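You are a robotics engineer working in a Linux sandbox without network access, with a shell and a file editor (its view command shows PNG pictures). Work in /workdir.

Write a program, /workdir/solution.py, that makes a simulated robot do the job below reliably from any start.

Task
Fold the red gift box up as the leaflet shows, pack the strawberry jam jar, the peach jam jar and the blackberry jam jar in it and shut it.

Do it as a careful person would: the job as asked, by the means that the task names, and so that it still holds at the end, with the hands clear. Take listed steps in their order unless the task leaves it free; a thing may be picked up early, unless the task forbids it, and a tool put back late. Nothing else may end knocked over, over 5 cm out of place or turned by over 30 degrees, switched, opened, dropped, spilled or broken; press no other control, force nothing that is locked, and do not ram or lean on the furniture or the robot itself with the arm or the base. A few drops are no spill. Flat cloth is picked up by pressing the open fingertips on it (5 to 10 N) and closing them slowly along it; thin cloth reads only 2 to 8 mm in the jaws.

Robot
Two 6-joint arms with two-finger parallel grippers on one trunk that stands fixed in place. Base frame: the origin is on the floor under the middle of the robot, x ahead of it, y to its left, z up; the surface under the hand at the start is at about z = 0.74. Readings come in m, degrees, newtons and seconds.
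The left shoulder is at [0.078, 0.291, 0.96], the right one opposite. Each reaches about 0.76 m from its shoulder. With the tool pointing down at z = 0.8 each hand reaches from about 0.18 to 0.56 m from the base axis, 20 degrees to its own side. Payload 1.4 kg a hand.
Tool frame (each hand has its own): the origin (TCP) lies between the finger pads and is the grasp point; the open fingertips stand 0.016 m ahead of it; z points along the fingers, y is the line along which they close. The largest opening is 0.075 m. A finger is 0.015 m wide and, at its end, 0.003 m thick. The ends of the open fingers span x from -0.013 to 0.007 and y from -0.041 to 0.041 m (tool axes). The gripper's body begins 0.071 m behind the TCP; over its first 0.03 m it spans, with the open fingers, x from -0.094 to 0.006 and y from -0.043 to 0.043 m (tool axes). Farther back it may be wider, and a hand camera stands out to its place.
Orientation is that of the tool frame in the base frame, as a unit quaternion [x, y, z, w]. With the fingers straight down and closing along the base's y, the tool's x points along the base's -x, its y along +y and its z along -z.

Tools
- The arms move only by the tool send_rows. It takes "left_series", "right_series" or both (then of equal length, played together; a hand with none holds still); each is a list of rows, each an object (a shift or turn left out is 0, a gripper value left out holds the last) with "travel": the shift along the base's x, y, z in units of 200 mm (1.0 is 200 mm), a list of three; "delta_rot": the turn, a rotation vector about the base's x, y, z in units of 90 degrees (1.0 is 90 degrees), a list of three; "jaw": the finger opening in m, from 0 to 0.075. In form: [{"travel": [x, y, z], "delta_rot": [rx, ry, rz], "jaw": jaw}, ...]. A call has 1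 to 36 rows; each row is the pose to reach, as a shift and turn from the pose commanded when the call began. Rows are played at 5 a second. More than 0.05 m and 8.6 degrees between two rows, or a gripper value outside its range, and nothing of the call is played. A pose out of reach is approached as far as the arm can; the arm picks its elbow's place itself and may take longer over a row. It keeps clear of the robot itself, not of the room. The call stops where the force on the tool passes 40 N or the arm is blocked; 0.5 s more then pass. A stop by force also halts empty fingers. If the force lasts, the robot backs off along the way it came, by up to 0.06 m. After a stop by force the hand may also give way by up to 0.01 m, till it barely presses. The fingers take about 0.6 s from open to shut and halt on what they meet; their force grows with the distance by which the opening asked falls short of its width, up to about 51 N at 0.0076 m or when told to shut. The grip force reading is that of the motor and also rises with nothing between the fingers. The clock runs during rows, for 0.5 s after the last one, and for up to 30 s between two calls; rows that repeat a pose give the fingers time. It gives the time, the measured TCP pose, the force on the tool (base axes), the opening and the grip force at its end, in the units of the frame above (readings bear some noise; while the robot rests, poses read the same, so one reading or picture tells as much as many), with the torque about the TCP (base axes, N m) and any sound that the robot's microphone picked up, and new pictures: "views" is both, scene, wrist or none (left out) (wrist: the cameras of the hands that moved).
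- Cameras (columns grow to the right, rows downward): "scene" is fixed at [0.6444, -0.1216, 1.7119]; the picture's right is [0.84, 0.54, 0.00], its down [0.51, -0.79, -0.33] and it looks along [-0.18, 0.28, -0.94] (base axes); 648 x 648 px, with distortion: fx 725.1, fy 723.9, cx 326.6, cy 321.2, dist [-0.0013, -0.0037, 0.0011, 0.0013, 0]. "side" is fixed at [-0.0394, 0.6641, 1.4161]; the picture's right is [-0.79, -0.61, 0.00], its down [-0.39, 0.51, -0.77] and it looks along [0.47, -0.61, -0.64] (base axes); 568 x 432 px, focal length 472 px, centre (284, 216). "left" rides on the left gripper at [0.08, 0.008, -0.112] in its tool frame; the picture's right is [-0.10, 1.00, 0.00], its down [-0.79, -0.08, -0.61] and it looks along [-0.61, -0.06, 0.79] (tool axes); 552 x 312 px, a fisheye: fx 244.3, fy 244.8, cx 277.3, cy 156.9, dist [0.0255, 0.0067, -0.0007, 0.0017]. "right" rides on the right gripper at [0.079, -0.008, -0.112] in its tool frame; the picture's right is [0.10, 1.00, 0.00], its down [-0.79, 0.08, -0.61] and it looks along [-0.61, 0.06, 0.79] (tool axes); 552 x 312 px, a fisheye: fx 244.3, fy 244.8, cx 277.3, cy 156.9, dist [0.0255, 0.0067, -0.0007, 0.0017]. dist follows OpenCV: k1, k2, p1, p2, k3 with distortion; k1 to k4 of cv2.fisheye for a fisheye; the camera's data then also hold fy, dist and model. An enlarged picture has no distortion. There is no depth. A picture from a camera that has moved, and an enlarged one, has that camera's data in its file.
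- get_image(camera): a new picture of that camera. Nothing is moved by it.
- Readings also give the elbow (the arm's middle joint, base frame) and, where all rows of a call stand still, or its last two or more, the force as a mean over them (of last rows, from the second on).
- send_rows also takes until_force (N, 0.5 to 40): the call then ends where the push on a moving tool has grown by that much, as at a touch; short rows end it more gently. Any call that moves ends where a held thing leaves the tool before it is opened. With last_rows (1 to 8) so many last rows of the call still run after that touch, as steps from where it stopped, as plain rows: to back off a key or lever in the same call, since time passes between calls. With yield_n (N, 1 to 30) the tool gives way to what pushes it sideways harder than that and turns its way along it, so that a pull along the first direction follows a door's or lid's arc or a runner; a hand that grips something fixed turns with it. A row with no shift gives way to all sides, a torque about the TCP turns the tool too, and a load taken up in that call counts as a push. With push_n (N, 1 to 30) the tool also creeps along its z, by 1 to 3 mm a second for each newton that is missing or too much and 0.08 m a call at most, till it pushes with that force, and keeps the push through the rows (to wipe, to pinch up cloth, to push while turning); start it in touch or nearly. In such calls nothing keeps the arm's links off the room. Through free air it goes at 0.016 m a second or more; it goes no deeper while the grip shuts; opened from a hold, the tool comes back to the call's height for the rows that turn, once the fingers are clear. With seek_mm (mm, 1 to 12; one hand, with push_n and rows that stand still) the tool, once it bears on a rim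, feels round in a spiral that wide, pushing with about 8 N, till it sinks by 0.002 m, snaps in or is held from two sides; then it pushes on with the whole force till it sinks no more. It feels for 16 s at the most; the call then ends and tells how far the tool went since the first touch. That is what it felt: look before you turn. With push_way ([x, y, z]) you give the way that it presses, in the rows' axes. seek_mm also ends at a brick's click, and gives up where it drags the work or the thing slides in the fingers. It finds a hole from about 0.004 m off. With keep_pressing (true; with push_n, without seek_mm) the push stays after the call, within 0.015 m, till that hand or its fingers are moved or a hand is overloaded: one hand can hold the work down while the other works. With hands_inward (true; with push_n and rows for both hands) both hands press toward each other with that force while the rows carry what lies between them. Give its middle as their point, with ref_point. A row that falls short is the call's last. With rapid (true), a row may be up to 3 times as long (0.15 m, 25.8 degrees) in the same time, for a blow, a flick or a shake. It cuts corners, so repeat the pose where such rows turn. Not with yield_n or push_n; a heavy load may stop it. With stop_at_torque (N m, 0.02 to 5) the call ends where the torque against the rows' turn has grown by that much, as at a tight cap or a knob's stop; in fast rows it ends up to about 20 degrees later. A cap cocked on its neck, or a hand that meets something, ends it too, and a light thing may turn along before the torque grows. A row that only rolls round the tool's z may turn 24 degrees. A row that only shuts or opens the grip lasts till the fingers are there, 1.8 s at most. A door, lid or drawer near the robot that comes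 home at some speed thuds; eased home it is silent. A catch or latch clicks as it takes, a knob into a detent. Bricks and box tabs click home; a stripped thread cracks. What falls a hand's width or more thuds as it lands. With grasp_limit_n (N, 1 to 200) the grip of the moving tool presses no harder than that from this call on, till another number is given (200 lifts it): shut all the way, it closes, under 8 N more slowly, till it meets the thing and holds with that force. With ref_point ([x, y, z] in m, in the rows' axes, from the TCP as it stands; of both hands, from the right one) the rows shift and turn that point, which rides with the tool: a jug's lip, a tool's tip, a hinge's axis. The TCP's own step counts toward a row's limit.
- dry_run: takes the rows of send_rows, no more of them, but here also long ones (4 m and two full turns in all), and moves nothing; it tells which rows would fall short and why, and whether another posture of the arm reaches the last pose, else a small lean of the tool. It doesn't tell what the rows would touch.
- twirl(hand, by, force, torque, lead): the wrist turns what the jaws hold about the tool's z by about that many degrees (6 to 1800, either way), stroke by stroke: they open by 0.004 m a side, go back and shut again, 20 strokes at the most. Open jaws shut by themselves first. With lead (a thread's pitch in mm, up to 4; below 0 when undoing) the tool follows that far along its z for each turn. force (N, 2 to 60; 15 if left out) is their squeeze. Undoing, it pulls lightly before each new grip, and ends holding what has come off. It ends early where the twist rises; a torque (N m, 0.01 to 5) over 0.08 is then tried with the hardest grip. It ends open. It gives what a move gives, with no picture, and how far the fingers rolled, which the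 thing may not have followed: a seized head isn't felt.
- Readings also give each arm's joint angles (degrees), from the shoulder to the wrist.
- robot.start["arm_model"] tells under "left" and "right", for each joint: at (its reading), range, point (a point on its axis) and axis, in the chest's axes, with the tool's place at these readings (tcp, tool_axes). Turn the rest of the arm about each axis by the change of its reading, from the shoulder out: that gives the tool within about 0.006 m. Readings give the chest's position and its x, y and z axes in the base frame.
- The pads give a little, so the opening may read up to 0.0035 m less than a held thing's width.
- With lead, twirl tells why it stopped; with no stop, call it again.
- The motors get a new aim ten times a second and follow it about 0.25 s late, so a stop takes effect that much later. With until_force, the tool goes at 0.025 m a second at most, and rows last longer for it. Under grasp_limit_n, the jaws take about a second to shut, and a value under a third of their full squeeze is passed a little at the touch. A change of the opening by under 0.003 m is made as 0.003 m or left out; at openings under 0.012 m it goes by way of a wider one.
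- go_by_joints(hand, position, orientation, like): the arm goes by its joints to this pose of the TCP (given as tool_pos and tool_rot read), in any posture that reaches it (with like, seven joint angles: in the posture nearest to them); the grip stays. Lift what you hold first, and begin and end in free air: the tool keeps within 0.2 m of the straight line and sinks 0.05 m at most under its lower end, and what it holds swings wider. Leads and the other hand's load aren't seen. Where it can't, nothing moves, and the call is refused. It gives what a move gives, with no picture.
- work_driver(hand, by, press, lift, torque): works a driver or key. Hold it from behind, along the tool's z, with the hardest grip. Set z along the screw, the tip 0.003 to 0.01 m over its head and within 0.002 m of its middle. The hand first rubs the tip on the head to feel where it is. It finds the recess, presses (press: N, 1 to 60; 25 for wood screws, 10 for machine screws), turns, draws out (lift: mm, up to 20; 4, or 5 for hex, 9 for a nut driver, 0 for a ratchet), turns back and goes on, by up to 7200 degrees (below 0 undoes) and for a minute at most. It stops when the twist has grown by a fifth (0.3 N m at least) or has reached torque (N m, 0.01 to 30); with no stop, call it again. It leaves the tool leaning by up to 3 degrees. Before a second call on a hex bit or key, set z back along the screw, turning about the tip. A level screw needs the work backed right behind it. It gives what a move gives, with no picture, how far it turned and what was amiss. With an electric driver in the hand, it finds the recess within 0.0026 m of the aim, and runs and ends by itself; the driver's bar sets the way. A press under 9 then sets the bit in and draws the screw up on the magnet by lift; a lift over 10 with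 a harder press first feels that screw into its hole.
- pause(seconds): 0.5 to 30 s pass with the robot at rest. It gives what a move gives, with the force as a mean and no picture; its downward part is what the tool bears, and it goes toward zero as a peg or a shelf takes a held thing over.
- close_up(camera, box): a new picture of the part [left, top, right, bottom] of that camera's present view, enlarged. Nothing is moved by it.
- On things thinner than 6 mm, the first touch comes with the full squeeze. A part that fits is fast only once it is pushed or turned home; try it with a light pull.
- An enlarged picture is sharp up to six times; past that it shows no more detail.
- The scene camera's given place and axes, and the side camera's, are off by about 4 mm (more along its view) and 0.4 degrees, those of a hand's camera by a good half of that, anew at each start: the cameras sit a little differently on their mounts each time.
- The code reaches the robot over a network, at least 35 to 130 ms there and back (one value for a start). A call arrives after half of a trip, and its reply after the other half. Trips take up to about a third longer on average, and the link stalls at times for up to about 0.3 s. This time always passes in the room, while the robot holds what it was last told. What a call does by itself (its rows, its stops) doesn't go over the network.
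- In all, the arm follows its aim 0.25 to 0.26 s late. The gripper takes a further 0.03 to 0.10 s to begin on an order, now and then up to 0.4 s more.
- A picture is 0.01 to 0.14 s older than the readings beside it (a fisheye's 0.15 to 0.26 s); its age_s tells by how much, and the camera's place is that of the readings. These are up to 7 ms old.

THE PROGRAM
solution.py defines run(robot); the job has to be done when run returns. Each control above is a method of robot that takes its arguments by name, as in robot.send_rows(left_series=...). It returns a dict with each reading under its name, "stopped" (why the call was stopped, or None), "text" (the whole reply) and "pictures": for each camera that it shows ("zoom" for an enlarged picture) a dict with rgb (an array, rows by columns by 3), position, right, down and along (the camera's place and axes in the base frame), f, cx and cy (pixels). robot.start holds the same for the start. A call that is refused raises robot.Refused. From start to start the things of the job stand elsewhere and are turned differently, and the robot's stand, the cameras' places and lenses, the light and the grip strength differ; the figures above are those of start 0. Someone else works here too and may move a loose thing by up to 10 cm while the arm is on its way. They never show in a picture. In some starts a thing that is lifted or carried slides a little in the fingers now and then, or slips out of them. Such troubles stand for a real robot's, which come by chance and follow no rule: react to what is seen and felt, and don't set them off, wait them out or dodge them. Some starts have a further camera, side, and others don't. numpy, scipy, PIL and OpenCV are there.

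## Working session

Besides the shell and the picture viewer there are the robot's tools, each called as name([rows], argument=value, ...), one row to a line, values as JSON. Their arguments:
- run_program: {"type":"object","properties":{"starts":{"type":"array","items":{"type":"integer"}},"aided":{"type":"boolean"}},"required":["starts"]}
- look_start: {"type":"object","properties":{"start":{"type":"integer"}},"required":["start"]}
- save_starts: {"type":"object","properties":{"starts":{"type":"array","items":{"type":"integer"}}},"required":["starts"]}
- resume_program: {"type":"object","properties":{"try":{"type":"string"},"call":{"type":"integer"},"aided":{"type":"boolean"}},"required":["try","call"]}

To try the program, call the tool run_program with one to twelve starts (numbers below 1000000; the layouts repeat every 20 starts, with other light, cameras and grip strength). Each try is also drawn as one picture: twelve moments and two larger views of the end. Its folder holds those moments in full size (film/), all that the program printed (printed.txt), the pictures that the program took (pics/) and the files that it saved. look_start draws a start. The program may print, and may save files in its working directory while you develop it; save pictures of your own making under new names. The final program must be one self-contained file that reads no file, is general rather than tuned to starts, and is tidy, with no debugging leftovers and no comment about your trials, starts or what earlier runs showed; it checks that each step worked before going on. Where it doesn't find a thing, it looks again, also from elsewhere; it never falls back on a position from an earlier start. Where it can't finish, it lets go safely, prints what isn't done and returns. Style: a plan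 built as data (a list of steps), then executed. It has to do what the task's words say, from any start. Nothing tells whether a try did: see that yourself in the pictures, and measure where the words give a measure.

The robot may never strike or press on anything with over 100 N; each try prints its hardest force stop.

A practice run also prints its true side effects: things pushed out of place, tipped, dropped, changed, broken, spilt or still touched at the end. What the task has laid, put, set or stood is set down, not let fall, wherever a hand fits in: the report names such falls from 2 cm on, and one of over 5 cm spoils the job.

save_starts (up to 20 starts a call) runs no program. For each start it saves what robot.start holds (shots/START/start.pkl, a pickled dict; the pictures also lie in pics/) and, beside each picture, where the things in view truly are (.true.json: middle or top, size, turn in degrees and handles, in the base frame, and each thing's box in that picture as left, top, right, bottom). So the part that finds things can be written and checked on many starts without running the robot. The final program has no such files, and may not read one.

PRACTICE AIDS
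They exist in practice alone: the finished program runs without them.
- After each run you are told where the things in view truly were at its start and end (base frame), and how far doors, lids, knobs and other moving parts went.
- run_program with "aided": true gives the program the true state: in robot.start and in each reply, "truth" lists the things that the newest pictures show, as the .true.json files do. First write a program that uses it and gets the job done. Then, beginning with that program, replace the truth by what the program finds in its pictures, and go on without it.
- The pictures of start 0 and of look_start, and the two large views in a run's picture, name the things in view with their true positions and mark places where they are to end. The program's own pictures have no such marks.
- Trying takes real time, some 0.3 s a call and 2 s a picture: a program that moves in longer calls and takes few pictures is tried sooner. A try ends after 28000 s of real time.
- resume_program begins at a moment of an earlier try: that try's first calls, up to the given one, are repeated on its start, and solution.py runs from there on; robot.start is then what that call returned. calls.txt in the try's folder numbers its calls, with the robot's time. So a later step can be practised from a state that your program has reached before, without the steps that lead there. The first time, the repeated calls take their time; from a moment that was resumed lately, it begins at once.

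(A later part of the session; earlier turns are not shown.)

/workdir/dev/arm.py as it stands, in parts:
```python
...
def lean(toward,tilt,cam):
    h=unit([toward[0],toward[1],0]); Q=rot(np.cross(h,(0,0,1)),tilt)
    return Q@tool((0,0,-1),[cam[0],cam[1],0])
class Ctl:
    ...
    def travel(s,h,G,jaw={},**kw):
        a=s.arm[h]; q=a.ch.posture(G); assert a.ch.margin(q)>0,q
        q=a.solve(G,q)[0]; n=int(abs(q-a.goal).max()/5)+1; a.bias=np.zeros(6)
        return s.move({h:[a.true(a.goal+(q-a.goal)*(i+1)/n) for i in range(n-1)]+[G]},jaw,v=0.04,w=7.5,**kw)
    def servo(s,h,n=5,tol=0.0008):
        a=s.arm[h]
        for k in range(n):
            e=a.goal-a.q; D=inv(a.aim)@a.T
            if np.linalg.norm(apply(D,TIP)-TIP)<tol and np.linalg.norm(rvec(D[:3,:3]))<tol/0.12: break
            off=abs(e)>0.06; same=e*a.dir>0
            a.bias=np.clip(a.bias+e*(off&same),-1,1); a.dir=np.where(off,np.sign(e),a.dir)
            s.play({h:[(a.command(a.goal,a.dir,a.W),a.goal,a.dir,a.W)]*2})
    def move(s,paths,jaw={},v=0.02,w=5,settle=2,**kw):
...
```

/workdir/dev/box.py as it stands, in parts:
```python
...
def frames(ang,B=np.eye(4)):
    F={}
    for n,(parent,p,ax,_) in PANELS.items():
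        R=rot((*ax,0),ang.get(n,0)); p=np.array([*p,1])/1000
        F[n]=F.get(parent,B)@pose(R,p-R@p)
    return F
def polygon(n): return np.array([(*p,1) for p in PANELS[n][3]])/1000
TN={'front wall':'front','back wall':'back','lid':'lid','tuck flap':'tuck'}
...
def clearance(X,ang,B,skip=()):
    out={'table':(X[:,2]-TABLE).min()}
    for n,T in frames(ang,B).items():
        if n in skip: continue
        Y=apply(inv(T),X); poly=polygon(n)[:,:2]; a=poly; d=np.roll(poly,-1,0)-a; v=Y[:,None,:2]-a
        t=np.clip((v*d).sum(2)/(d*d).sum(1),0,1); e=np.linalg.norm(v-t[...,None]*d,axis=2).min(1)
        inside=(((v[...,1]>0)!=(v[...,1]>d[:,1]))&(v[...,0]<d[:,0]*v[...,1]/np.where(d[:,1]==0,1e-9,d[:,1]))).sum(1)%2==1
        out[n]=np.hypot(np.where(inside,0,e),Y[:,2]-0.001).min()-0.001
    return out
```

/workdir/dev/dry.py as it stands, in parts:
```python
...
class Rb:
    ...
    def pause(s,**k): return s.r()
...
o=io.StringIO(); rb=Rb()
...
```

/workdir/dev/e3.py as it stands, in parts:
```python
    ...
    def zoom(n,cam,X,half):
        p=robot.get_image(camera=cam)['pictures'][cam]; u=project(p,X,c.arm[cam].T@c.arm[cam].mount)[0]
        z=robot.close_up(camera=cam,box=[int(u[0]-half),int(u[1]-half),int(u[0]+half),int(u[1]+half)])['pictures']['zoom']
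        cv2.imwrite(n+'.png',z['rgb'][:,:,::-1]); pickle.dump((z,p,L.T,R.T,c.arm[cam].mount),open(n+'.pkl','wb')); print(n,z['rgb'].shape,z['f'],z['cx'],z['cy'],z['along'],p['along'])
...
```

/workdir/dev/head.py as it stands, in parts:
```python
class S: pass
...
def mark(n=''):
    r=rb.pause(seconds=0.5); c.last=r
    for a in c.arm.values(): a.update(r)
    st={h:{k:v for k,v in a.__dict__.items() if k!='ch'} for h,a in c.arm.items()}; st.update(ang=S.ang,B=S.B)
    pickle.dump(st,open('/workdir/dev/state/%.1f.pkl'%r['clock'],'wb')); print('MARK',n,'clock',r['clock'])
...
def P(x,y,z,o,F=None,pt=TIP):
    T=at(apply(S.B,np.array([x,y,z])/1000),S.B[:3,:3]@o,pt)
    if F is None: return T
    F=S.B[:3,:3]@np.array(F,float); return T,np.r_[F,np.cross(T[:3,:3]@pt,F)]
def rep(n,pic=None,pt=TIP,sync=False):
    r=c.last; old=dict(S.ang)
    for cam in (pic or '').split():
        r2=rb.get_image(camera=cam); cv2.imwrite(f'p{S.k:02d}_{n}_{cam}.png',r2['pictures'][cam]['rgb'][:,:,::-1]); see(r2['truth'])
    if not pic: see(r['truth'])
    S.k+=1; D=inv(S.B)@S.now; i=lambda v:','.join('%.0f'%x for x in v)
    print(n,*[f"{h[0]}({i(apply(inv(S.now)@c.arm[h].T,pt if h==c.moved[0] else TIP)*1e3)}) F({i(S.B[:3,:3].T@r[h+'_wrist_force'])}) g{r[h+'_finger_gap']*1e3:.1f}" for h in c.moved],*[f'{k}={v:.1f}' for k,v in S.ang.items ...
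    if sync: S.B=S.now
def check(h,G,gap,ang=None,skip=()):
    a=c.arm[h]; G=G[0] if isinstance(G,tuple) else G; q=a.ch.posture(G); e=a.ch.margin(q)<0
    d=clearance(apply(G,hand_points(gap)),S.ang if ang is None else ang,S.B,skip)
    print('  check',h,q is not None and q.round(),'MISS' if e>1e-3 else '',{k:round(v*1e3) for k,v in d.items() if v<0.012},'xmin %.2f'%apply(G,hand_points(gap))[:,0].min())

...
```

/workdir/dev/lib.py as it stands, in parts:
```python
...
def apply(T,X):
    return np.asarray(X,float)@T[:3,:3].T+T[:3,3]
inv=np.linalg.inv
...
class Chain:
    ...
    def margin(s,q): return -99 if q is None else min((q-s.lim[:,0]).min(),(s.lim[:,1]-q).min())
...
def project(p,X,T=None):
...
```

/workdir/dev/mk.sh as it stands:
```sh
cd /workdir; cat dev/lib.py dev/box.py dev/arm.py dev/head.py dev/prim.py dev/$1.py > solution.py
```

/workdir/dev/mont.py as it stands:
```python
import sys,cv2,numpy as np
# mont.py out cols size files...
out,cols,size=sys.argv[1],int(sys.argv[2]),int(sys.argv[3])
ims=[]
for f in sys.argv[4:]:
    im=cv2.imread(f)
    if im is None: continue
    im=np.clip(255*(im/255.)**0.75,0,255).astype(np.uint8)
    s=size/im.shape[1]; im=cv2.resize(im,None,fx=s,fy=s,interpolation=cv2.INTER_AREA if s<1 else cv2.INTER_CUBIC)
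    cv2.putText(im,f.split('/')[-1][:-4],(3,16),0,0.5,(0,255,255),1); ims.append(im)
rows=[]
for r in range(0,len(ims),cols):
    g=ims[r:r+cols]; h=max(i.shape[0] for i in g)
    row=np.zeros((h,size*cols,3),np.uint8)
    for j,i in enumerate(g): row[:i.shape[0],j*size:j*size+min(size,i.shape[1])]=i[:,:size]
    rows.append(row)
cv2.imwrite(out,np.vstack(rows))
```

run_program(starts=[10], aided=true)

```text
start 10: the program ran to its end; ended at 71 s after 31 calls; force stops 1, the hardest at 40 N; side effects: gift is still touched; gift front is still touched; picture: runs/024_start10/film.png
truly, at the start (base frame, m): red gift box middle [0.349, 0.135, 0.741], turned -94.0 degrees; strawberry jam jar middle [0.284, -0.252, 0.761], turned -77.0 degrees; red gift box inside top [0.353, 0.135, 0.743], turned -94.0 degrees; peach jam jar middle [0.357, -0.235, 0.761], turned -77.0 degrees; blackberry jam jar middle [0.43, -0.218, 0.761], turned -77.0 degrees; tasting jar tray middle [0.357, -0.235, 0.746], turned -77.0 degrees; red gift box front wall middle [0.274, 0.14, 0.741], turned to 0.0 degrees (shut 90.0, open 0.0); red gift box right front ear middle [0.268, 0.033, 0.741], turned to -0.0 degrees (shut 90.0, open 0.0); red gift box right outer wall middle [0.341, 0.015, 0.741], turned to -0.0 degrees (shut 90.0, open 0.0); red gift box right inner wall middle [0.336, -0.049, 0.741], turned to -0.0 degrees (shut 90.0, open 0.0); red gift box back wall middle [0.425, 0.13, 0.741], turned to -0.0 degrees (shut 90.0, open 0.0); red gift box right wall top middle [0.338, -0.017, 0.741], turned to -0.0 degrees (shut 90.0, open 0.0); red gift box right back ear middle [0.415, 0.022, 0.741], turned to 0.0 degrees (shut 90.0, open 0.0); red gift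 box left front ear middle [0.283, 0.247, 0.741], turned to -0.0 degrees (shut 90.0, open 0.0); red gift box left outer wall middle [0.358, 0.255, 0.741], turned to -0.0 degrees (shut 90.0, open 0.0); red gift box left back ear middle [0.43, 0.237, 0.741], turned to 0.0 degrees (shut 90.0, open 0.0)
truly, at the end (base frame, m): red gift box middle [0.344, 0.134, 0.741], turned -94.0 degrees; strawberry jam jar middle [0.284, -0.252, 0.761], turned -77.0 degrees; red gift box inside top [0.348, 0.133, 0.743], turned -94.0 degrees; peach jam jar middle [0.357, -0.235, 0.761], turned -77.0 degrees; blackberry jam jar middle [0.43, -0.218, 0.761], turned -77.0 degrees; red gift box front wall middle [0.27, 0.139, 0.744], turned to 5.9 degrees (shut 90.0, open 0.0); red gift box left front ear middle [0.279, 0.246, 0.744], turned to 0.1 degrees (shut 90.0, open 0.0); red gift box left outer wall middle [0.353, 0.253, 0.742], turned to 0.5 degrees (shut 90.0, open 0.0); red gift box right front ear middle [0.263, 0.032, 0.744], turned to 0.0 degrees (shut 90.0, open 0.0); red gift box left wall top middle [0.356, 0.286, 0.742], turned to 0.0 degrees (shut 90.0, open 0.0); red gift box back wall middle [0.42, 0.128, 0.742], turned to -0.0 degrees (shut 90.0, open 0.0); red gift box right outer wall middle [0.336, 0.014, 0.742], turned to 0.1 degrees (shut 90.0, open 0.0); red gift box left back ear middle [0.426, 0.235, 0.742], turned to 1.2 degrees (shut 90.0, open 0.0); red gift box left inner wall middle [0.358, 0.317, 0.742], turned to -0.0 degrees (shut 90.0, open 0.0); red gift box right wall top middle [0.333, -0.018, 0.742], turned to -0.0 degrees (shut 90.0, open 0.0); red gift box right back ear middle [0.41, 0.021, 0.742], turned to 0.0 degrees (shut 90.0, open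 0.0)
truly, parts that move: red gift box front wall turns from 90 (shut) to 0 (open) degrees: 0 at the start, 0 to 5.9 on the way, 5.9 at the end; red gift box right front ear turns from 90 (shut) to 0 (open) degrees: -0 at the start, -0 to -0 on the way, 0 at the end; red gift box right outer wall turns from 90 (shut) to 0 (open) degrees: -0 at the start, -0 to 0.1 on the way, 0.1 at the end; red gift box right inner wall turns from 90 (shut) to 0 (open) degrees: -0 at the start, -0 to -0 on the way, -0 at the end; red gift box back wall turns from 90 (shut) to 0 (open) degrees: -0 at the start, -0 to 0.1 on the way, -0 at the end; red gift box right wall top turns from 90 (shut) to 0 (open) degrees: -0 at the start, -0 to -0 on the way, -0 at the end; red gift box right back ear turns from 90 (shut) to 0 (open) degrees: 0 at the start, 0 to 0 on the way, 0 at the end; red gift box left front ear turns from 90 (shut) to 0 (open) degrees: -0 at the start, -0 to 0.1 on the way, 0.1 at the end
hover l(-99,42,6) F(-0,-3,2) g62.0 box -0,1,0,2,0 
press l(-99,45,4) F(0,1,17) g62.0 box -0,1,0,2,0 
squeeze l(-99,45,4) F(0,-1,18) g58.1 box -0,1,0,2,0 
roll10 l(-100,23,2) F(-0,-2,18) g14.5 ear_bL=1.2 box -0,1,-1,2,0 
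    f2 [-100.    58.9    5.1] 0.2
open l(-99,42,6) F(1,1,-3) g74.9 box -0,1,0,2,0 
off l(-199,52,94) F(3,-4,0) g74.9 box -0,0,0,2,0 
hover l(-24,-42,6) F(-1,-3,1) g68.6 box 0,-1,0,2,0 
press l(-24,-40,4) F(0,-2,18) g68.6 box 0,-1,0,1,0 
squeeze l(-24,-40,4) F(1,-2,17) g64.4 box 0,-1,0,1,0 
roll20 l(-22,-26,-1) F(-1,-2,7) g27.4 front=5.6 box 1,-5,0,1,0 
    f2 [-23.6 -70.9  11.4] 0.2
open l(-28,-41,7) F(1,2,-2) g74.6 box 1,-5,0,2,0 
hover l(-23,-42,7) F(0,-0,1) g68.6 box 0,-0,0,2,0 
press l(-24,-42,3) F(-0,-3,18) g68.3 box 0,-0,0,1,0 
ODD stopped in row 1 (left hand): the force on the tool passed its limit at 40 N (the readings are from after the stop); the commanded pose is now the measured one []
ABORT
```

```bash
cd /workdir
python3 - <<'E'
s=open('/workdir/dev/box.py').read()
s=s.replace("np.array([*p,1])/1000","np.array([*p,1.5])/1000").replace("(*p,1) for","(*p,1.5) for").replace("Y[:,2]-0.001).min()-0.001","Y[:,2]-0.0015).min()-0.0015")
open('/workdir/dev/box.py','w').write(s)
s=open('/workdir/dev/head.py').read()
s=s.replace("def check(",'''def zoom(n,h,pt,half=26):
    p=rb.start['pictures'].get(h) or pickle.load(open('/workdir/shots/10/start.pkl','rb'))['pictures'][h]; u=project(p,pt,c.arm[h].mount)[0]
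    if hasattr(rb,'close_up'):
        z=rb.close_up(camera=h,box=[int(u[0]-half),int(u[1]-half),int(u[0]+half),int(u[1]+half)])['pictures']['zoom']
        cv2.imwrite(f'z{S.k:02d}_{n}.png',z['rgb'][:,:,::-1])
def check(''')
open('/workdir/dev/head.py','w').write(s)
E
cat > dev/prim.py <<'E'
def fpt(o,d,gap,out=0):
    """tool point at the tip of the finger that lies toward box direction d"""
    return np.array([0,np.sign(o[:,1]@[d[0],d[1],0])*(gap/2+out),0.016])
def local(h,pt,panel):
    return (apply(inv(frames(S.ang,S.now)[panel])@c.arm[h].T,pt)*1e3).round(1)
def Q(h,xy,out,cam,gap,roll,panel,squeeze=10,press=15,w=3,l0=-3.2,pics=False):
    """finger 1's pad at xy; finger 2 toward out"""
    a=c.arm[h]; o=lambda ln:lean(out,ln,cam); inn=-np.array(out); pt=fpt(o(0),inn,gap); Fz=(0,0,-press)
    z=lambda n:pics and zoom(n,h,fpt(o(0),out,c.last[h+'_finger_gap']),18)
    c.move({h:[P(*xy,8,o(l0),pt=pt)]},jaw={h:gap},v=0.02); c.servo(h)
    G=P(*xy,4,o(l0),pt=pt)
    c.move({h:[G,(G,P(*xy,4,o(l0),Fz,pt*[1,l0>-1,1])[1])]},v=0.002); rep('press',pt=pt); z('press')
    c.move({h:[(a.aim,a.W)]},jaw={h:0},settle=4,grasp_limit_n=7)
    c.move({h:[(a.aim,a.W)]},jaw={h:0},settle=2,grasp_limit_n=squeeze)
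    pt=fpt(o(0),inn,c.last[h+'_finger_gap']); rep('squeeze',pt=pt); xy=apply(inv(S.B)@a.T,pt)[:2]*1e3; z('sq')
    for r in roll:
        g=c.last[h+'_finger_gap']
        c.move({h:[P(*xy,4+2*np.sin(np.radians(r)),o(r),Fz,pt)]},w=w); rep(f"roll{r} S{c.last[h+'_grasp_force']}",pt=pt); z(f'r{r}')
        if c.last[h+'_finger_gap']<g-0.008: break
    pt=fpt(o(0),inn,0.075)
    c.move({h:[P(*xy,8,o(r),pt=pt)]},jaw={h:0.075},settle=4,v=0.003); rep('open',pt=pt,sync=True)
    return o,pt,xy
E
cat > dev/e8.py <<'E'
def main():
    c.travel('left',P(-60,-80,80,lean((0,-1),0,(-1,0))))
    Q('left',(-25,-42),(0,-1),(-1,0),0.068,(2,7,12,17,22,27),'front',pics=True)
    Q('left',(-25,-42),(0,-1),(-1,0),0.068,(10,20,28),'front',l0=0,pics=True)
    Q('left',(-25,-42),(0,-1),(-1,0),0.06,(14,28),'front',l0=0)
    mark()
E
sh dev/mk.sh e8; python3 dev/dry.py
```

```text
dry ok, calls 27
```

run_program(starts=[10], aided=true)

```text
start 10: the program ran to its end; ended at 81 s after 49 calls; force stops 0; side effects: none; picture: runs/025_start10/film.png
truly, at the start (base frame, m): red gift box middle [0.349, 0.135, 0.741], turned -94.0 degrees; strawberry jam jar middle [0.284, -0.252, 0.761], turned -77.0 degrees; red gift box inside top [0.353, 0.135, 0.743], turned -94.0 degrees; peach jam jar middle [0.357, -0.235, 0.761], turned -77.0 degrees; blackberry jam jar middle [0.43, -0.218, 0.761], turned -77.0 degrees; tasting jar tray middle [0.357, -0.235, 0.746], turned -77.0 degrees; red gift box front wall middle [0.274, 0.14, 0.741], turned to 0.0 degrees (shut 90.0, open 0.0); red gift box right front ear middle [0.268, 0.033, 0.741], turned to -0.0 degrees (shut 90.0, open 0.0); red gift box right outer wall middle [0.341, 0.015, 0.741], turned to -0.0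 degrees (shut 90.0, open 0.0); red gift box right inner wall middle [0.336, -0.049, 0.741], turned to -0.0 degrees (shut 90.0, open 0.0); red gift box back wall middle [0.425, 0.13, 0.741], turned to -0.0 degrees (shut 90.0, open 0.0); red gift box right wall top middle [0.338, -0.017, 0.741], turned to -0.0 degrees (shut 90.0, open 0.0); red gift box right back ear middle [0.415, 0.022, 0.741], turned to 0.0 degrees (shut 90.0, open 0.0); red gift box left front ear middle [0.283, 0.247, 0.741], turned to -0.0 degrees (shut 90.0, open 0.0); red gift box left outer wall middle [0.358, 0.255, 0.741], turned to -0.0 degrees (shut 90.0, open 0.0); red gift box left back ear middle [0.43, 0.237, 0.741], turned to 0.0 degrees (shut 90.0, open 0.0)
truly, at the end (base frame, m): red gift box middle [0.352, 0.132, 0.742], turned -94.0 degrees; strawberry jam jar middle [0.284, -0.252, 0.761], turned -77.0 degrees; red gift box inside top [0.356, 0.132, 0.743], turned -94.0 degrees; peach jam jar middle [0.357, -0.235, 0.761], turned -77.0 degrees; blackberry jam jar middle [0.43, -0.218, 0.761], turned -77.0 degrees; red gift box front wall middle [0.277, 0.137, 0.748], turned to 13.0 degrees (shut 90.0, open 0.0); red gift box left front ear middle [0.285, 0.244, 0.748], turned to 0.0 degrees (shut 90.0, open 0.0); red gift box left outer wall middle [0.359, 0.252, 0.742], turned to 0.1 degrees (shut 90.0, open 0.0); red gift box right front ear middle [0.272, 0.03, 0.748], turned to 0.0 degrees (shut 90.0, open 0.0); red gift box left wall top middle [0.361, 0.284, 0.742], turned to -0.0 degrees (shut 90.0, open 0.0); red gift box back wall middle [0.427, 0.128, 0.742], turned to -0.0 degrees (shut 90.0, open 0.0); red gift box right outer wall middle [0.344, 0.013, 0.742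], turned to 0.5 degrees (shut 90.0, open 0.0); red gift box left back ear middle [0.432, 0.235, 0.742], turned to 0.0 degrees (shut 90.0, open 0.0); red gift box left inner wall middle [0.363, 0.316, 0.742], turned to -0.0 degrees (shut 90.0, open 0.0); red gift box right wall top middle [0.342, -0.02, 0.742], turned to -0.0 degrees (shut 90.0, open 0.0); red gift box right back ear middle [0.419, 0.021, 0.742], turned to 0.0 degrees (shut 90.0, open 0.0)
truly, parts that move: red gift box front wall turns from 90 (shut) to 0 (open) degrees: 0 at the start, 0 to 39 on the way, 13 at the end; red gift box right front ear turns from 90 (shut) to 0 (open) degrees: -0 at the start, -0 to -0 on the way, 0 at the end; red gift box right outer wall turns from 90 (shut) to 0 (open) degrees: -0 at the start, -0 to 0.6 on the way, 0.5 at the end; red gift box right inner wall turns from 90 (shut) to 0 (open) degrees: -0 at the start, -0 to -0 on the way, -0 at the end; red gift box back wall turns from 90 (shut) to 0 (open) degrees: -0 at the start, -0 to 0.1 on the way, -0 at the end; red gift box right wall top turns from 90 (shut) to 0 (open) degrees: -0 at the start, -0 to -0 on the way, -0 at the end; red gift box right back ear turns from 90 (shut) to 0 (open) degrees: 0 at the start, 0 to 0 on the way, 0 at the end; red gift box left front ear turns from 90 (shut) to 0 (open) degrees: -0 at the start, -0 to -0 on the way, 0 at the end
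press l(-25,-44,5) F(-1,2,20) g67.7 box -0,0,0,1,0 
squeeze l(-26,-49,3) F(-1,-0,20) g55.4 box 0,-4,0,2,0 
roll2 S9.4 l(-26,-49,4) F(-1,-4,15) g55.4 front=3.6 box 0,-4,0,1,0 
roll7 S9.5 l(-26,-49,4) F(-0,-4,17) g55.1 front=8.6 box 0,-4,0,1,0 
roll12 S9.4 l(-25,-49,4) F(0,-4,17) g55.1 front=13.3 box 0,-4,0,1,0 
roll17 S9.8 l(-26,-48,4) F(0,-4,17) g55.1 front=18.5 box 0,-4,0,1,0 
roll22 S9.0 l(-25,-48,4) F(1,-3,16) g55.1 front=23.4 box 0,-4,0,1,0 
roll27 S6.7 l(-25,-48,5) F(-0,-4,17) g54.5 front=28.5 box 0,-4,0,1,0 
open l(-28,-53,6) F(-1,4,-2) g74.6 front=6.9 box 0,-4,0,2,0 
press l(-26,-42,4) F(-1,-0,15) g68.6 box -0,0,0,1,0 
squeeze l(-26,-45,4) F(-0,-1,15) g59.4 front=8.4 box -0,0,0,1,0 
roll10 S6.9 l(-25,-46,4) F(-1,-4,14) g56.4 front=18.6 box -0,1,0,1,0 
roll20 S12.3 l(-25,-47,4) F(-1,-5,14) g54.5 front=28.1 box -0,1,0,1,0 
roll28 S10.2 l(-24,-46,4) F(-1,-5,14) g54.1 front=35.9 box -0,1,0,1,0 
open l(-26,-48,11) F(-0,2,-2) g74.9 front=11.1 box 1,1,0,2,0 
press l(-23,-46,4) F(1,-0,14) g60.1 box 1,5,0,1,0 
squeeze l(-23,-47,4) F(0,0,14) g55.8 box 1,5,0,2,0 
roll14 S6.1 l(-22,-48,4) F(-1,-4,14) g55.4 front=24.7 box 1,5,0,1,0 
roll28 S8.3 l(-21,-47,5) F(-0,-6,15) g53.8 front=39.0 box 1,5,0,1,0 
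open l(-23,-51,8) F(0,1,-2) g74.9 front=13.0 box 2,6,0,2,0 
MARK  clock 80.7
```

```bash
cd /workdir; python3 dev/mont.py /tmp/m.png 5 260 runs/025*/z*.png
```

```text
(no output)
```

View /tmp/m.png

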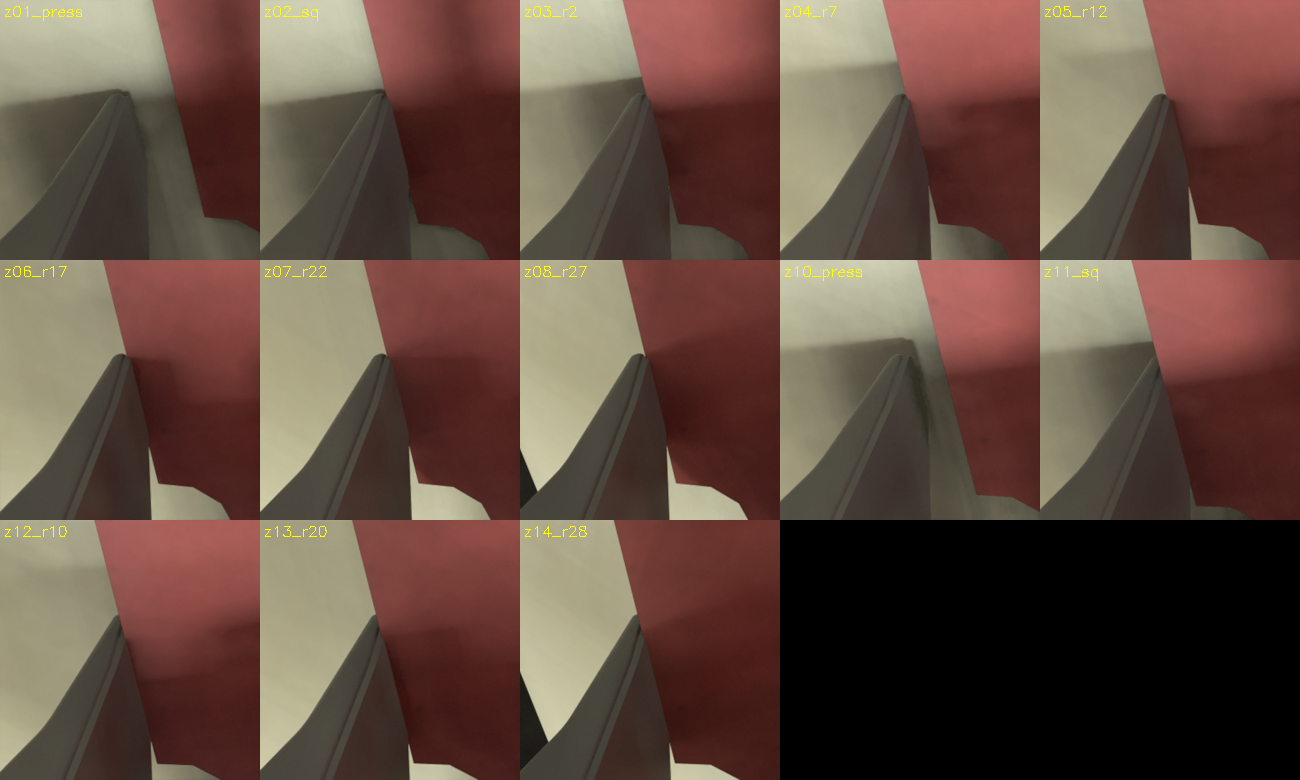

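```bash
cd /workdir
tail -2 runs/025*/calls.txt
cat >> dev/prim.py <<'E'
def hold(h,xy,toward,tilt,cam,gap=0.05,press=15,via=80):
    o=lean(toward,tilt,cam); z=4+6*np.sin(np.radians(tilt))
    c.travel(h,P(*xy,via,o),{h:gap}); c.move({h:[P(*xy,z+4,o)]}); c.move({h:[P(*xy,z,o),P(*xy,z,o,(0,0,-press))]},v=0.003)
def on(panel,xyz,ang):
    T=frames({**S.ang,**ang})[panel]; return apply(T,np.array(xyz)/1000)*1e3,T[:3,2]
E
cat > dev/e9.py <<'E'
def main():
    g=0.03; X=-60; o=lambda ln:lean((0,1),ln,(-1,0)); pt=fpt(o(0),(0,-1),g)
    c.move({'left':[P(X,-70,60,o(0))]},jaw={'left':g}); rep('up',sync=True)
    hold('right',(75,15),(-1,0),35,(1,0)); rep('hold')
    def arc(a,M,r=48):
        ln=np.interp(a,[40,90],[40,0]); s=57.6-r
        if a<90-ln: p,n=on('front',(X,-104.2,0),{'front':a}); return P(*p,o(ln),n*M/0.0576,pt-[0,0,s/1000])
        p,n=on('front',(X,-46.6-r,0),{'front':a}); return P(*p,o(ln),n*M/r*1000,pt)
    c.move({'left':[P(X,-125,30,o(40),pt=pt),P(X,-115,4,o(40),pt=pt)]}); c.move({'left':[arc(12,0)]},v=0.004); rep('under',pt=pt)
    a0=12
    for a in (45,70,90,110,130,150,170):
        c.move({'left':[arc(b,min(0.25,0.012*(b-a0))) for b in np.arange(a0+5,a+1,5)]},v=0.005); rep(f'to{a}',pt=pt)
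        top=S.ang['front']; a0=0.58*(top-16.5)-8
        c.move({'left':[arc(b,max(0,min(0.25,0.01*(b-a0-15)))) for b in np.arange(a,a0,-5)]},v=0.006); rep(f'rest',pt=pt)
        a0=S.ang['front']
    rep('end','scene'); mark()
E
sh dev/mk.sh e9; python3 dev/dry.py 80.7
```

```text
48 79.6 s send_rows
49 80.7 s pause
dry ok, calls 25
```

resume_program(try="025_start10", call=49, aided=true)

```text
start 10: the program ran to its end; ended at 95 s after 5 calls; force stops 0; side effects: gift is still touched; picture: runs/026_start10/film.png
truly, at the start (base frame, m): red gift box middle [0.349, 0.135, 0.741], turned -94.0 degrees; strawberry jam jar middle [0.284, -0.252, 0.761], turned -77.0 degrees; red gift box inside top [0.353, 0.135, 0.743], turned -94.0 degrees; peach jam jar middle [0.357, -0.235, 0.761], turned -77.0 degrees; blackberry jam jar middle [0.43, -0.218, 0.761], turned -77.0 degrees; tasting jar tray middle [0.357, -0.235, 0.746], turned -77.0 degrees; red gift box front wall middle [0.274, 0.14, 0.741], turned to 0.0 degrees (shut 90.0, open 0.0); red gift box right front ear middle [0.268, 0.033, 0.741], turned to -0.0 degrees (shut 90.0, open 0.0); red gift box right outer wall middle [0.341, 0.015, 0.741], turned to -0.0 degrees (shut 90.0, open 0.0); red gift box right inner wall middle [0.336, -0.049, 0.741], turned to -0.0 degrees (shut 90.0, open 0.0); red gift box back wall middle [0.425, 0.13, 0.741], turned to -0.0 degrees (shut 90.0, open 0.0); red gift box right wall top middle [0.338, -0.017, 0.741], turned to -0.0 degrees (shut 90.0, open 0.0); red gift box right back ear middle [0.415, 0.022, 0.741], turned to 0.0 degrees (shut 90.0, open 0.0); red gift box left front ear middle [0.283, 0.247, 0.741], turned to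 -0.0 degrees (shut 90.0, open 0.0); red gift box left outer wall middle [0.358, 0.255, 0.741], turned to -0.0 degrees (shut 90.0, open 0.0); red gift box left back ear middle [0.43, 0.237, 0.741], turned to 0.0 degrees (shut 90.0, open 0.0)
truly, at the end (base frame, m): red gift box middle [0.352, 0.133, 0.741], turned -93.0 degrees; strawberry jam jar middle [0.284, -0.252, 0.761], turned -77.0 degrees; red gift box inside top [0.356, 0.132, 0.743], turned -93.0 degrees; peach jam jar middle [0.357, -0.235, 0.761], turned -77.0 degrees; blackberry jam jar middle [0.43, -0.218, 0.761], turned -77.0 degrees; red gift box right outer wall middle [0.344, 0.013, 0.742], turned to 0.5 degrees (shut 90.0, open 0.0); red gift box right back ear middle [0.419, 0.021, 0.741], turned to 0.0 degrees (shut 90.0, open 0.0); red gift box right wall top middle [0.342, -0.02, 0.742], turned to -0.0 degrees (shut 90.0, open 0.0); red gift box left front ear middle [0.285, 0.244, 0.748], turned to 0.0 degrees (shut 90.0, open 0.0); red gift box front wall middle [0.277, 0.137, 0.748], turned to 13.0 degrees (shut 90.0, open 0.0); red gift box right front ear middle [0.272, 0.03, 0.748], turned to 0.0 degrees (shut 90.0, open 0.0); red gift box right inner wall middle [0.341, -0.051, 0.742], turned to -0.0 degrees (shut 90.0, open 0.0); red gift box back wall middle [0.427, 0.128, 0.741], turned to 0.0 degrees (shut 90.0, open 0.0); red gift box left outer wall middle [0.359, 0.252, 0.742], turned to 0.1 degrees (shut 90.0, open 0.0); red gift box right lid wing middle [0.494, 0.023, 0.742], turned to 0.0 degrees (shut 90.0, open 0.0); red gift box left wall top middle [0.361, 0.285, 0.742], turned to -0.0 degrees (shut 90.0, open 0.0)
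truly, parts that move: red gift box front wall turns from 90 (shut) to 0 (open) degrees: 0 at the start, 0 to 39 on the way, 13 at the end; red gift box right front ear turns from 90 (shut) to 0 (open) degrees: -0 at the start, -0 to -0 on the way, 0 at the end; red gift box right outer wall turns from 90 (shut) to 0 (open) degrees: -0 at the start, -0 to 0.6 on the way, 0.5 at the end; red gift box right inner wall turns from 90 (shut) to 0 (open) degrees: -0 at the start, -0 to -0 on the way, -0 at the end; red gift box back wall turns from 90 (shut) to 0 (open) degrees: -0 at the start, -0 to 0.1 on the way, 0 at the end; red gift box right wall top turns from 90 (shut) to 0 (open) degrees: -0 at the start, -0 to -0 on the way, -0 at the end; red gift box right back ear turns from 90 (shut) to 0 (open) degrees: 0 at the start, 0 to 0 on the way, 0 at the end; red gift box left front ear turns from 90 (shut) to 0 (open) degrees: -0 at the start, -0 to -0 on the way, 0 at the end
up l(-59,-69,60) F(1,3,-0) g41.9 box -0,-0,0,2,0 
hold r(79,10,3) F(1,-1,15) g50.2 box -1,-0,1,1,0 
ODD None ["row 7 (row 7: the arm would meet the robot's body; short by 0.007 m and 3.0 degrees)"]
ABORT
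```

```bash
cd /workdir; cat > dev/e9.py <<'E'
def main():
    g=0.03; X=-60; o=lambda ln:lean((0,1),ln,(-1,0)); pt=fpt(o(0),(0,-1),g)
    c.move({'left':[P(X,-70,60,o(0))]},jaw={'left':g},grasp_limit_n=200); rep('up',sync=True)
    hold('right',(75,15),(-1,0),35,(1,0)); rep('hold')
    def arc(a,M,r=48):
        ln=np.interp(a,[50,90],[15,0]); s=57.6-r
        if a<90-ln:
            p,n=on('front',(X,-104.2,0),{'front':a}); rad=np.array([0,n[2],-n[1]])*np.interp(a,[10,50],[4,0])*(M>0)
            return P(*p,o(ln),n*M/0.0576+rad,pt-[0,0,s/1000])
        p,n=on('front',(X,-46.6-r,0),{'front':a}); return P(*p,o(ln),n*M/r*1000,pt)
    c.move({'left':[P(X,-112,30,o(15),pt=pt),P(X,-110,4,o(15),pt=pt)]}); c.move({'left':[arc(12,0),arc(12,0.01)]},v=0.004); rep('under',pt=pt)
    a0=12
    for a in (55,75,90,110,130,150,170):
        c.move({'left':[arc(b,min(0.25,0.012*(b-a0))) for b in np.arange(a0+5,a+1,5)]},v=0.005); rep(f'to{a}',pt=pt)
        top=S.ang['front']; a0=0.58*(top-16.5)-8
        c.move({'left':[arc(b,max(0,min(0.25,0.01*(b-a0-15)))) for b in np.arange(a,a0,-5)]},v=0.006); rep(f'rest',pt=pt)
        a0=S.ang['front']
    rep('end','scene'); mark()
E
sh dev/mk.sh e9; python3 dev/dry.py 80.7
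```

```text
dry ok, calls 25
```

resume_program(try="025_start10", call=49, aided=true)

```text
start 10: the program ran to its end; ended at 142 s after 15 calls; force stops 1, the hardest at 40 N; side effects: gift right side is still touched; picture: runs/027_start10/film.png
truly, at the start (base frame, m): red gift box middle [0.349, 0.135, 0.741], turned -94.0 degrees; strawberry jam jar middle [0.284, -0.252, 0.761], turned -77.0 degrees; red gift box inside top [0.353, 0.135, 0.743], turned -94.0 degrees; peach jam jar middle [0.357, -0.235, 0.761], turned -77.0 degrees; blackberry jam jar middle [0.43, -0.218, 0.761], turned -77.0 degrees; tasting jar tray middle [0.357, -0.235, 0.746], turned -77.0 degrees; red gift box front wall middle [0.274, 0.14, 0.741], turned to 0.0 degrees (shut 90.0, open 0.0); red gift box right front ear middle [0.268, 0.033, 0.741], turned to -0.0 degrees (shut 90.0, open 0.0); red gift box right outer wall middle [0.341, 0.015, 0.741], turned to -0.0 degrees (shut 90.0, open 0.0); red gift box right inner wall middle [0.336, -0.049, 0.741], turned to -0.0 degrees (shut 90.0, open 0.0); red gift box back wall middle [0.425, 0.13, 0.741], turned to -0.0 degrees (shut 90.0, open 0.0); red gift box right wall top middle [0.338, -0.017, 0.741], turned to -0.0 degrees (shut 90.0, open 0.0); red gift box right back ear middle [0.415, 0.022, 0.741], turned to 0.0 degrees (shut 90.0, open 0.0); red gift box left front ear middle [0.283, 0.247, 0.741], turned to -0.0 degrees (shut 90.0, open 0.0); red gift box left outer wall middle [0.358, 0.255, 0.741], turned to -0.0 degrees (shut 90.0, open 0.0); red gift box left back ear middle [0.43, 0.237, 0.741], turned to 0.0 degrees (shut 90.0, open 0.0)
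truly, at the end (base frame, m): red gift box middle [0.372, 0.136, 0.742], turned -104.0 degrees; strawberry jam jar middle [0.284, -0.252, 0.761], turned -77.0 degrees; red gift box inside top [0.376, 0.135, 0.743], turned -104.0 degrees; peach jam jar middle [0.357, -0.235, 0.761], turned -77.0 degrees; blackberry jam jar middle [0.43, -0.218, 0.761], turned -77.0 degrees; red gift box right outer wall middle [0.343, 0.019, 0.742], turned to 0.2 degrees (shut 90.0, open 0.0); red gift box front wall middle [0.299, 0.154, 0.747], turned to 10.9 degrees (shut 90.0, open 0.0); red gift box right back ear middle [0.417, 0.013, 0.744], turned to 1.3 degrees (shut 90.0, open 0.0); red gift box right wall top middle [0.335, -0.012, 0.742], turned to 0.0 degrees (shut 90.0, open 0.0); red gift box left front ear middle [0.327, 0.258, 0.747], turned to 0.0 degrees (shut 90.0, open 0.0); red gift box right front ear middle [0.275, 0.049, 0.747], turned to 1.4 degrees (shut 90.0, open 0.0); red gift box right inner wall middle [0.327, -0.043, 0.742], turned to -0.0 degrees (shut 90.0, open 0.0); red gift box back wall middle [0.445, 0.117, 0.744], turned to 3.7 degrees (shut 90.0, open 0.0); red gift box left outer wall middle [0.401, 0.252, 0.742], turned to 0.1 degrees (shut 90.0, open 0.0); red gift box right lid wing middle [0.492, 0.002, 0.751], turned to 1.4 degrees (shut 90.0, open 0.0); red gift box left wall top middle [0.409, 0.283, 0.742], turned to -0.0 degrees (shut 90.0, open 0.0)
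truly, parts that move: red gift box front wall turns from 90 (shut) to 0 (open) degrees: 0 at the start, 0 to 45.6 on the way, 10.9 at the end; red gift box right front ear turns from 90 (shut) to 0 (open) degrees: -0 at the start, -0 to 1.4 on the way, 1.4 at the end; red gift box right outer wall turns from 90 (shut) to 0 (open) degrees: -0 at the start, -0 to 5.9 on the way, 0.2 at the end; red gift box right inner wall turns from 90 (shut) to 0 (open) degrees: -0 at the start, -0 to -0 on the way, -0 at the end; red gift box back wall turns from 90 (shut) to 0 (open) degrees: -0 at the start, -0 to 4 on the way, 3.7 at the end; red gift box right wall top turns from 90 (shut) to 0 (open) degrees: -0 at the start, -0 to -0 on the way, 0 at the end; red gift box right back ear turns from 90 (shut) to 0 (open) degrees: 0 at the start, 0 to 5.3 on the way, 1.3 at the end; red gift box left front ear turns from 90 (shut) to 0 (open) degrees: -0 at the start, -0 to -0 on the way, 0 at the end
up l(-59,-68,60) F(1,4,-0) g30.4 box -0,-0,0,2,0 
hold r(78,10,3) F(1,-0,13) g50.2 box -0,-0,1,1,0 
under l(-57,-102,4) F(-2,-8,2) g30.7 front=14.2 box -0,3,-1,1,0 
to55 l(-53,-92,39) F(-2,-8,-1) g30.7 front=38.2 ear_fR=1.2 outerR=5.3 back=0.5 ear_bR=4.8 wingR=3.2 box -2,8,-4,10,5 
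rest l(-51,-110,1) F(-1,-1,9) g30.4 front=10.4 outerR=0.9 back=1.5 ear_bR=1.4 wingR=1.4 box -3,9,-4,1,0 
to75 l(-41,-89,49) F(-1,-9,-1) g30.7 front=45.6 ear_fR=0.1 outerR=5.9 ear_bR=5.3 box -4,20,-10,11,6 
rest l(-35,-123,3) F(-1,-0,5) g30.4 front=11.1 ear_fR=1.3 outerR=0.1 back=4.0 ear_bR=1.4 box -5,20,-10,1,0 
to90 l(-37,-42,58) F(-1,-5,1) g30.4 front=21.4 outerR=1.5 back=3.4 box -5,20,-10,3,1 
rest l(-29,-109,0) F(1,-4,19) g30.0 front=11.0 outerR=0.3 box -5,20,-10,2,0 
to110 l(-40,-21,55) F(-1,-4,0) g30.4 front=15.2 outerR=1.4 box -5,20,-10,3,1 
ODD stopped in row 25 (left hand): the force on the tool passed its limit at 40 N (the readings are from after the stop); the commanded pose is now the measured one []
ABORT
```

```bash
cd /workdir
cat > dev/e10.py <<'E'
def main():
    out=(-1,0); cam=(0,-1); h='left'
    c.travel(h,P(-180,25,80,lean(out,0,cam)))
    o,pt,xy=Q(h,(-152,25),out,cam,0.064,(15,30,45,55),'innerL')
    rb.pause(seconds=5); rep('wait','scene',sync=True)
    c.move({h:[P(-150,25,60,o(20),pt=pt)]})
    def grip(a,r=35,z=1.5,F=None,rel=90):
        p,n=on('innerL',(-155.7-r,0,z),{'innerL':a,'topL':0,'outerL':0}); return P(*p,o(a-rel),F)
    a0=S.ang['innerL']+S.ang['topL']
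    c.move({h:[P(-230,0,70,o(-50)),grip(40,60),grip(40)]},jaw={h:0.03},v=0.01); rep('straddle')
    c.move({h:[grip(40)]},jaw={h:0},grasp_limit_n=30,settle=5); rep('pinch','left',sync=True); mark()
    for a in (70,90,110,130,145):
        c.move({h:[grip(b,F=(0,0,-5)) for b in np.arange(S.ang['innerL']+5,a+4,5)]},w=4); rep(f'to{a}')
        top=S.ang['innerL']; a0=max(40,top-45)
        c.move({h:[grip(b) for b in np.arange(a,a0-1,-5)]},jaw={h:0.035},w=4); rep('rest',sync=True)
        c.move({h:[grip(max(40,S.ang['innerL']))]}); c.move({h:[grip(max(40,S.ang['innerL']))]},jaw={h:0},settle=5)
E
sh dev/mk.sh e10; python3 dev/dry.py
```

```text
roll55 S0.1 l(-154,25,6) F(1,0,-0) g60.0 box -0,0,0,1,0 
open l(-154,25,8) F(1,0,-0) g75.0 box -0,0,0,1,0 
wait l(-176,25,39) F(1,0,-0) g75.0 box -0,0,0,1,0 

Traceback (most recent call last):
  File "/workdir/dev/dry.py", line 23, in <module>
    with contextlib.redirect_stdout(o): G['run'](rb)
                                        ~~~~~~~~^^^^
  File "<string>", line 299, in run
  File "<string>", line 336, in main
KeyError: 'innerL'
```

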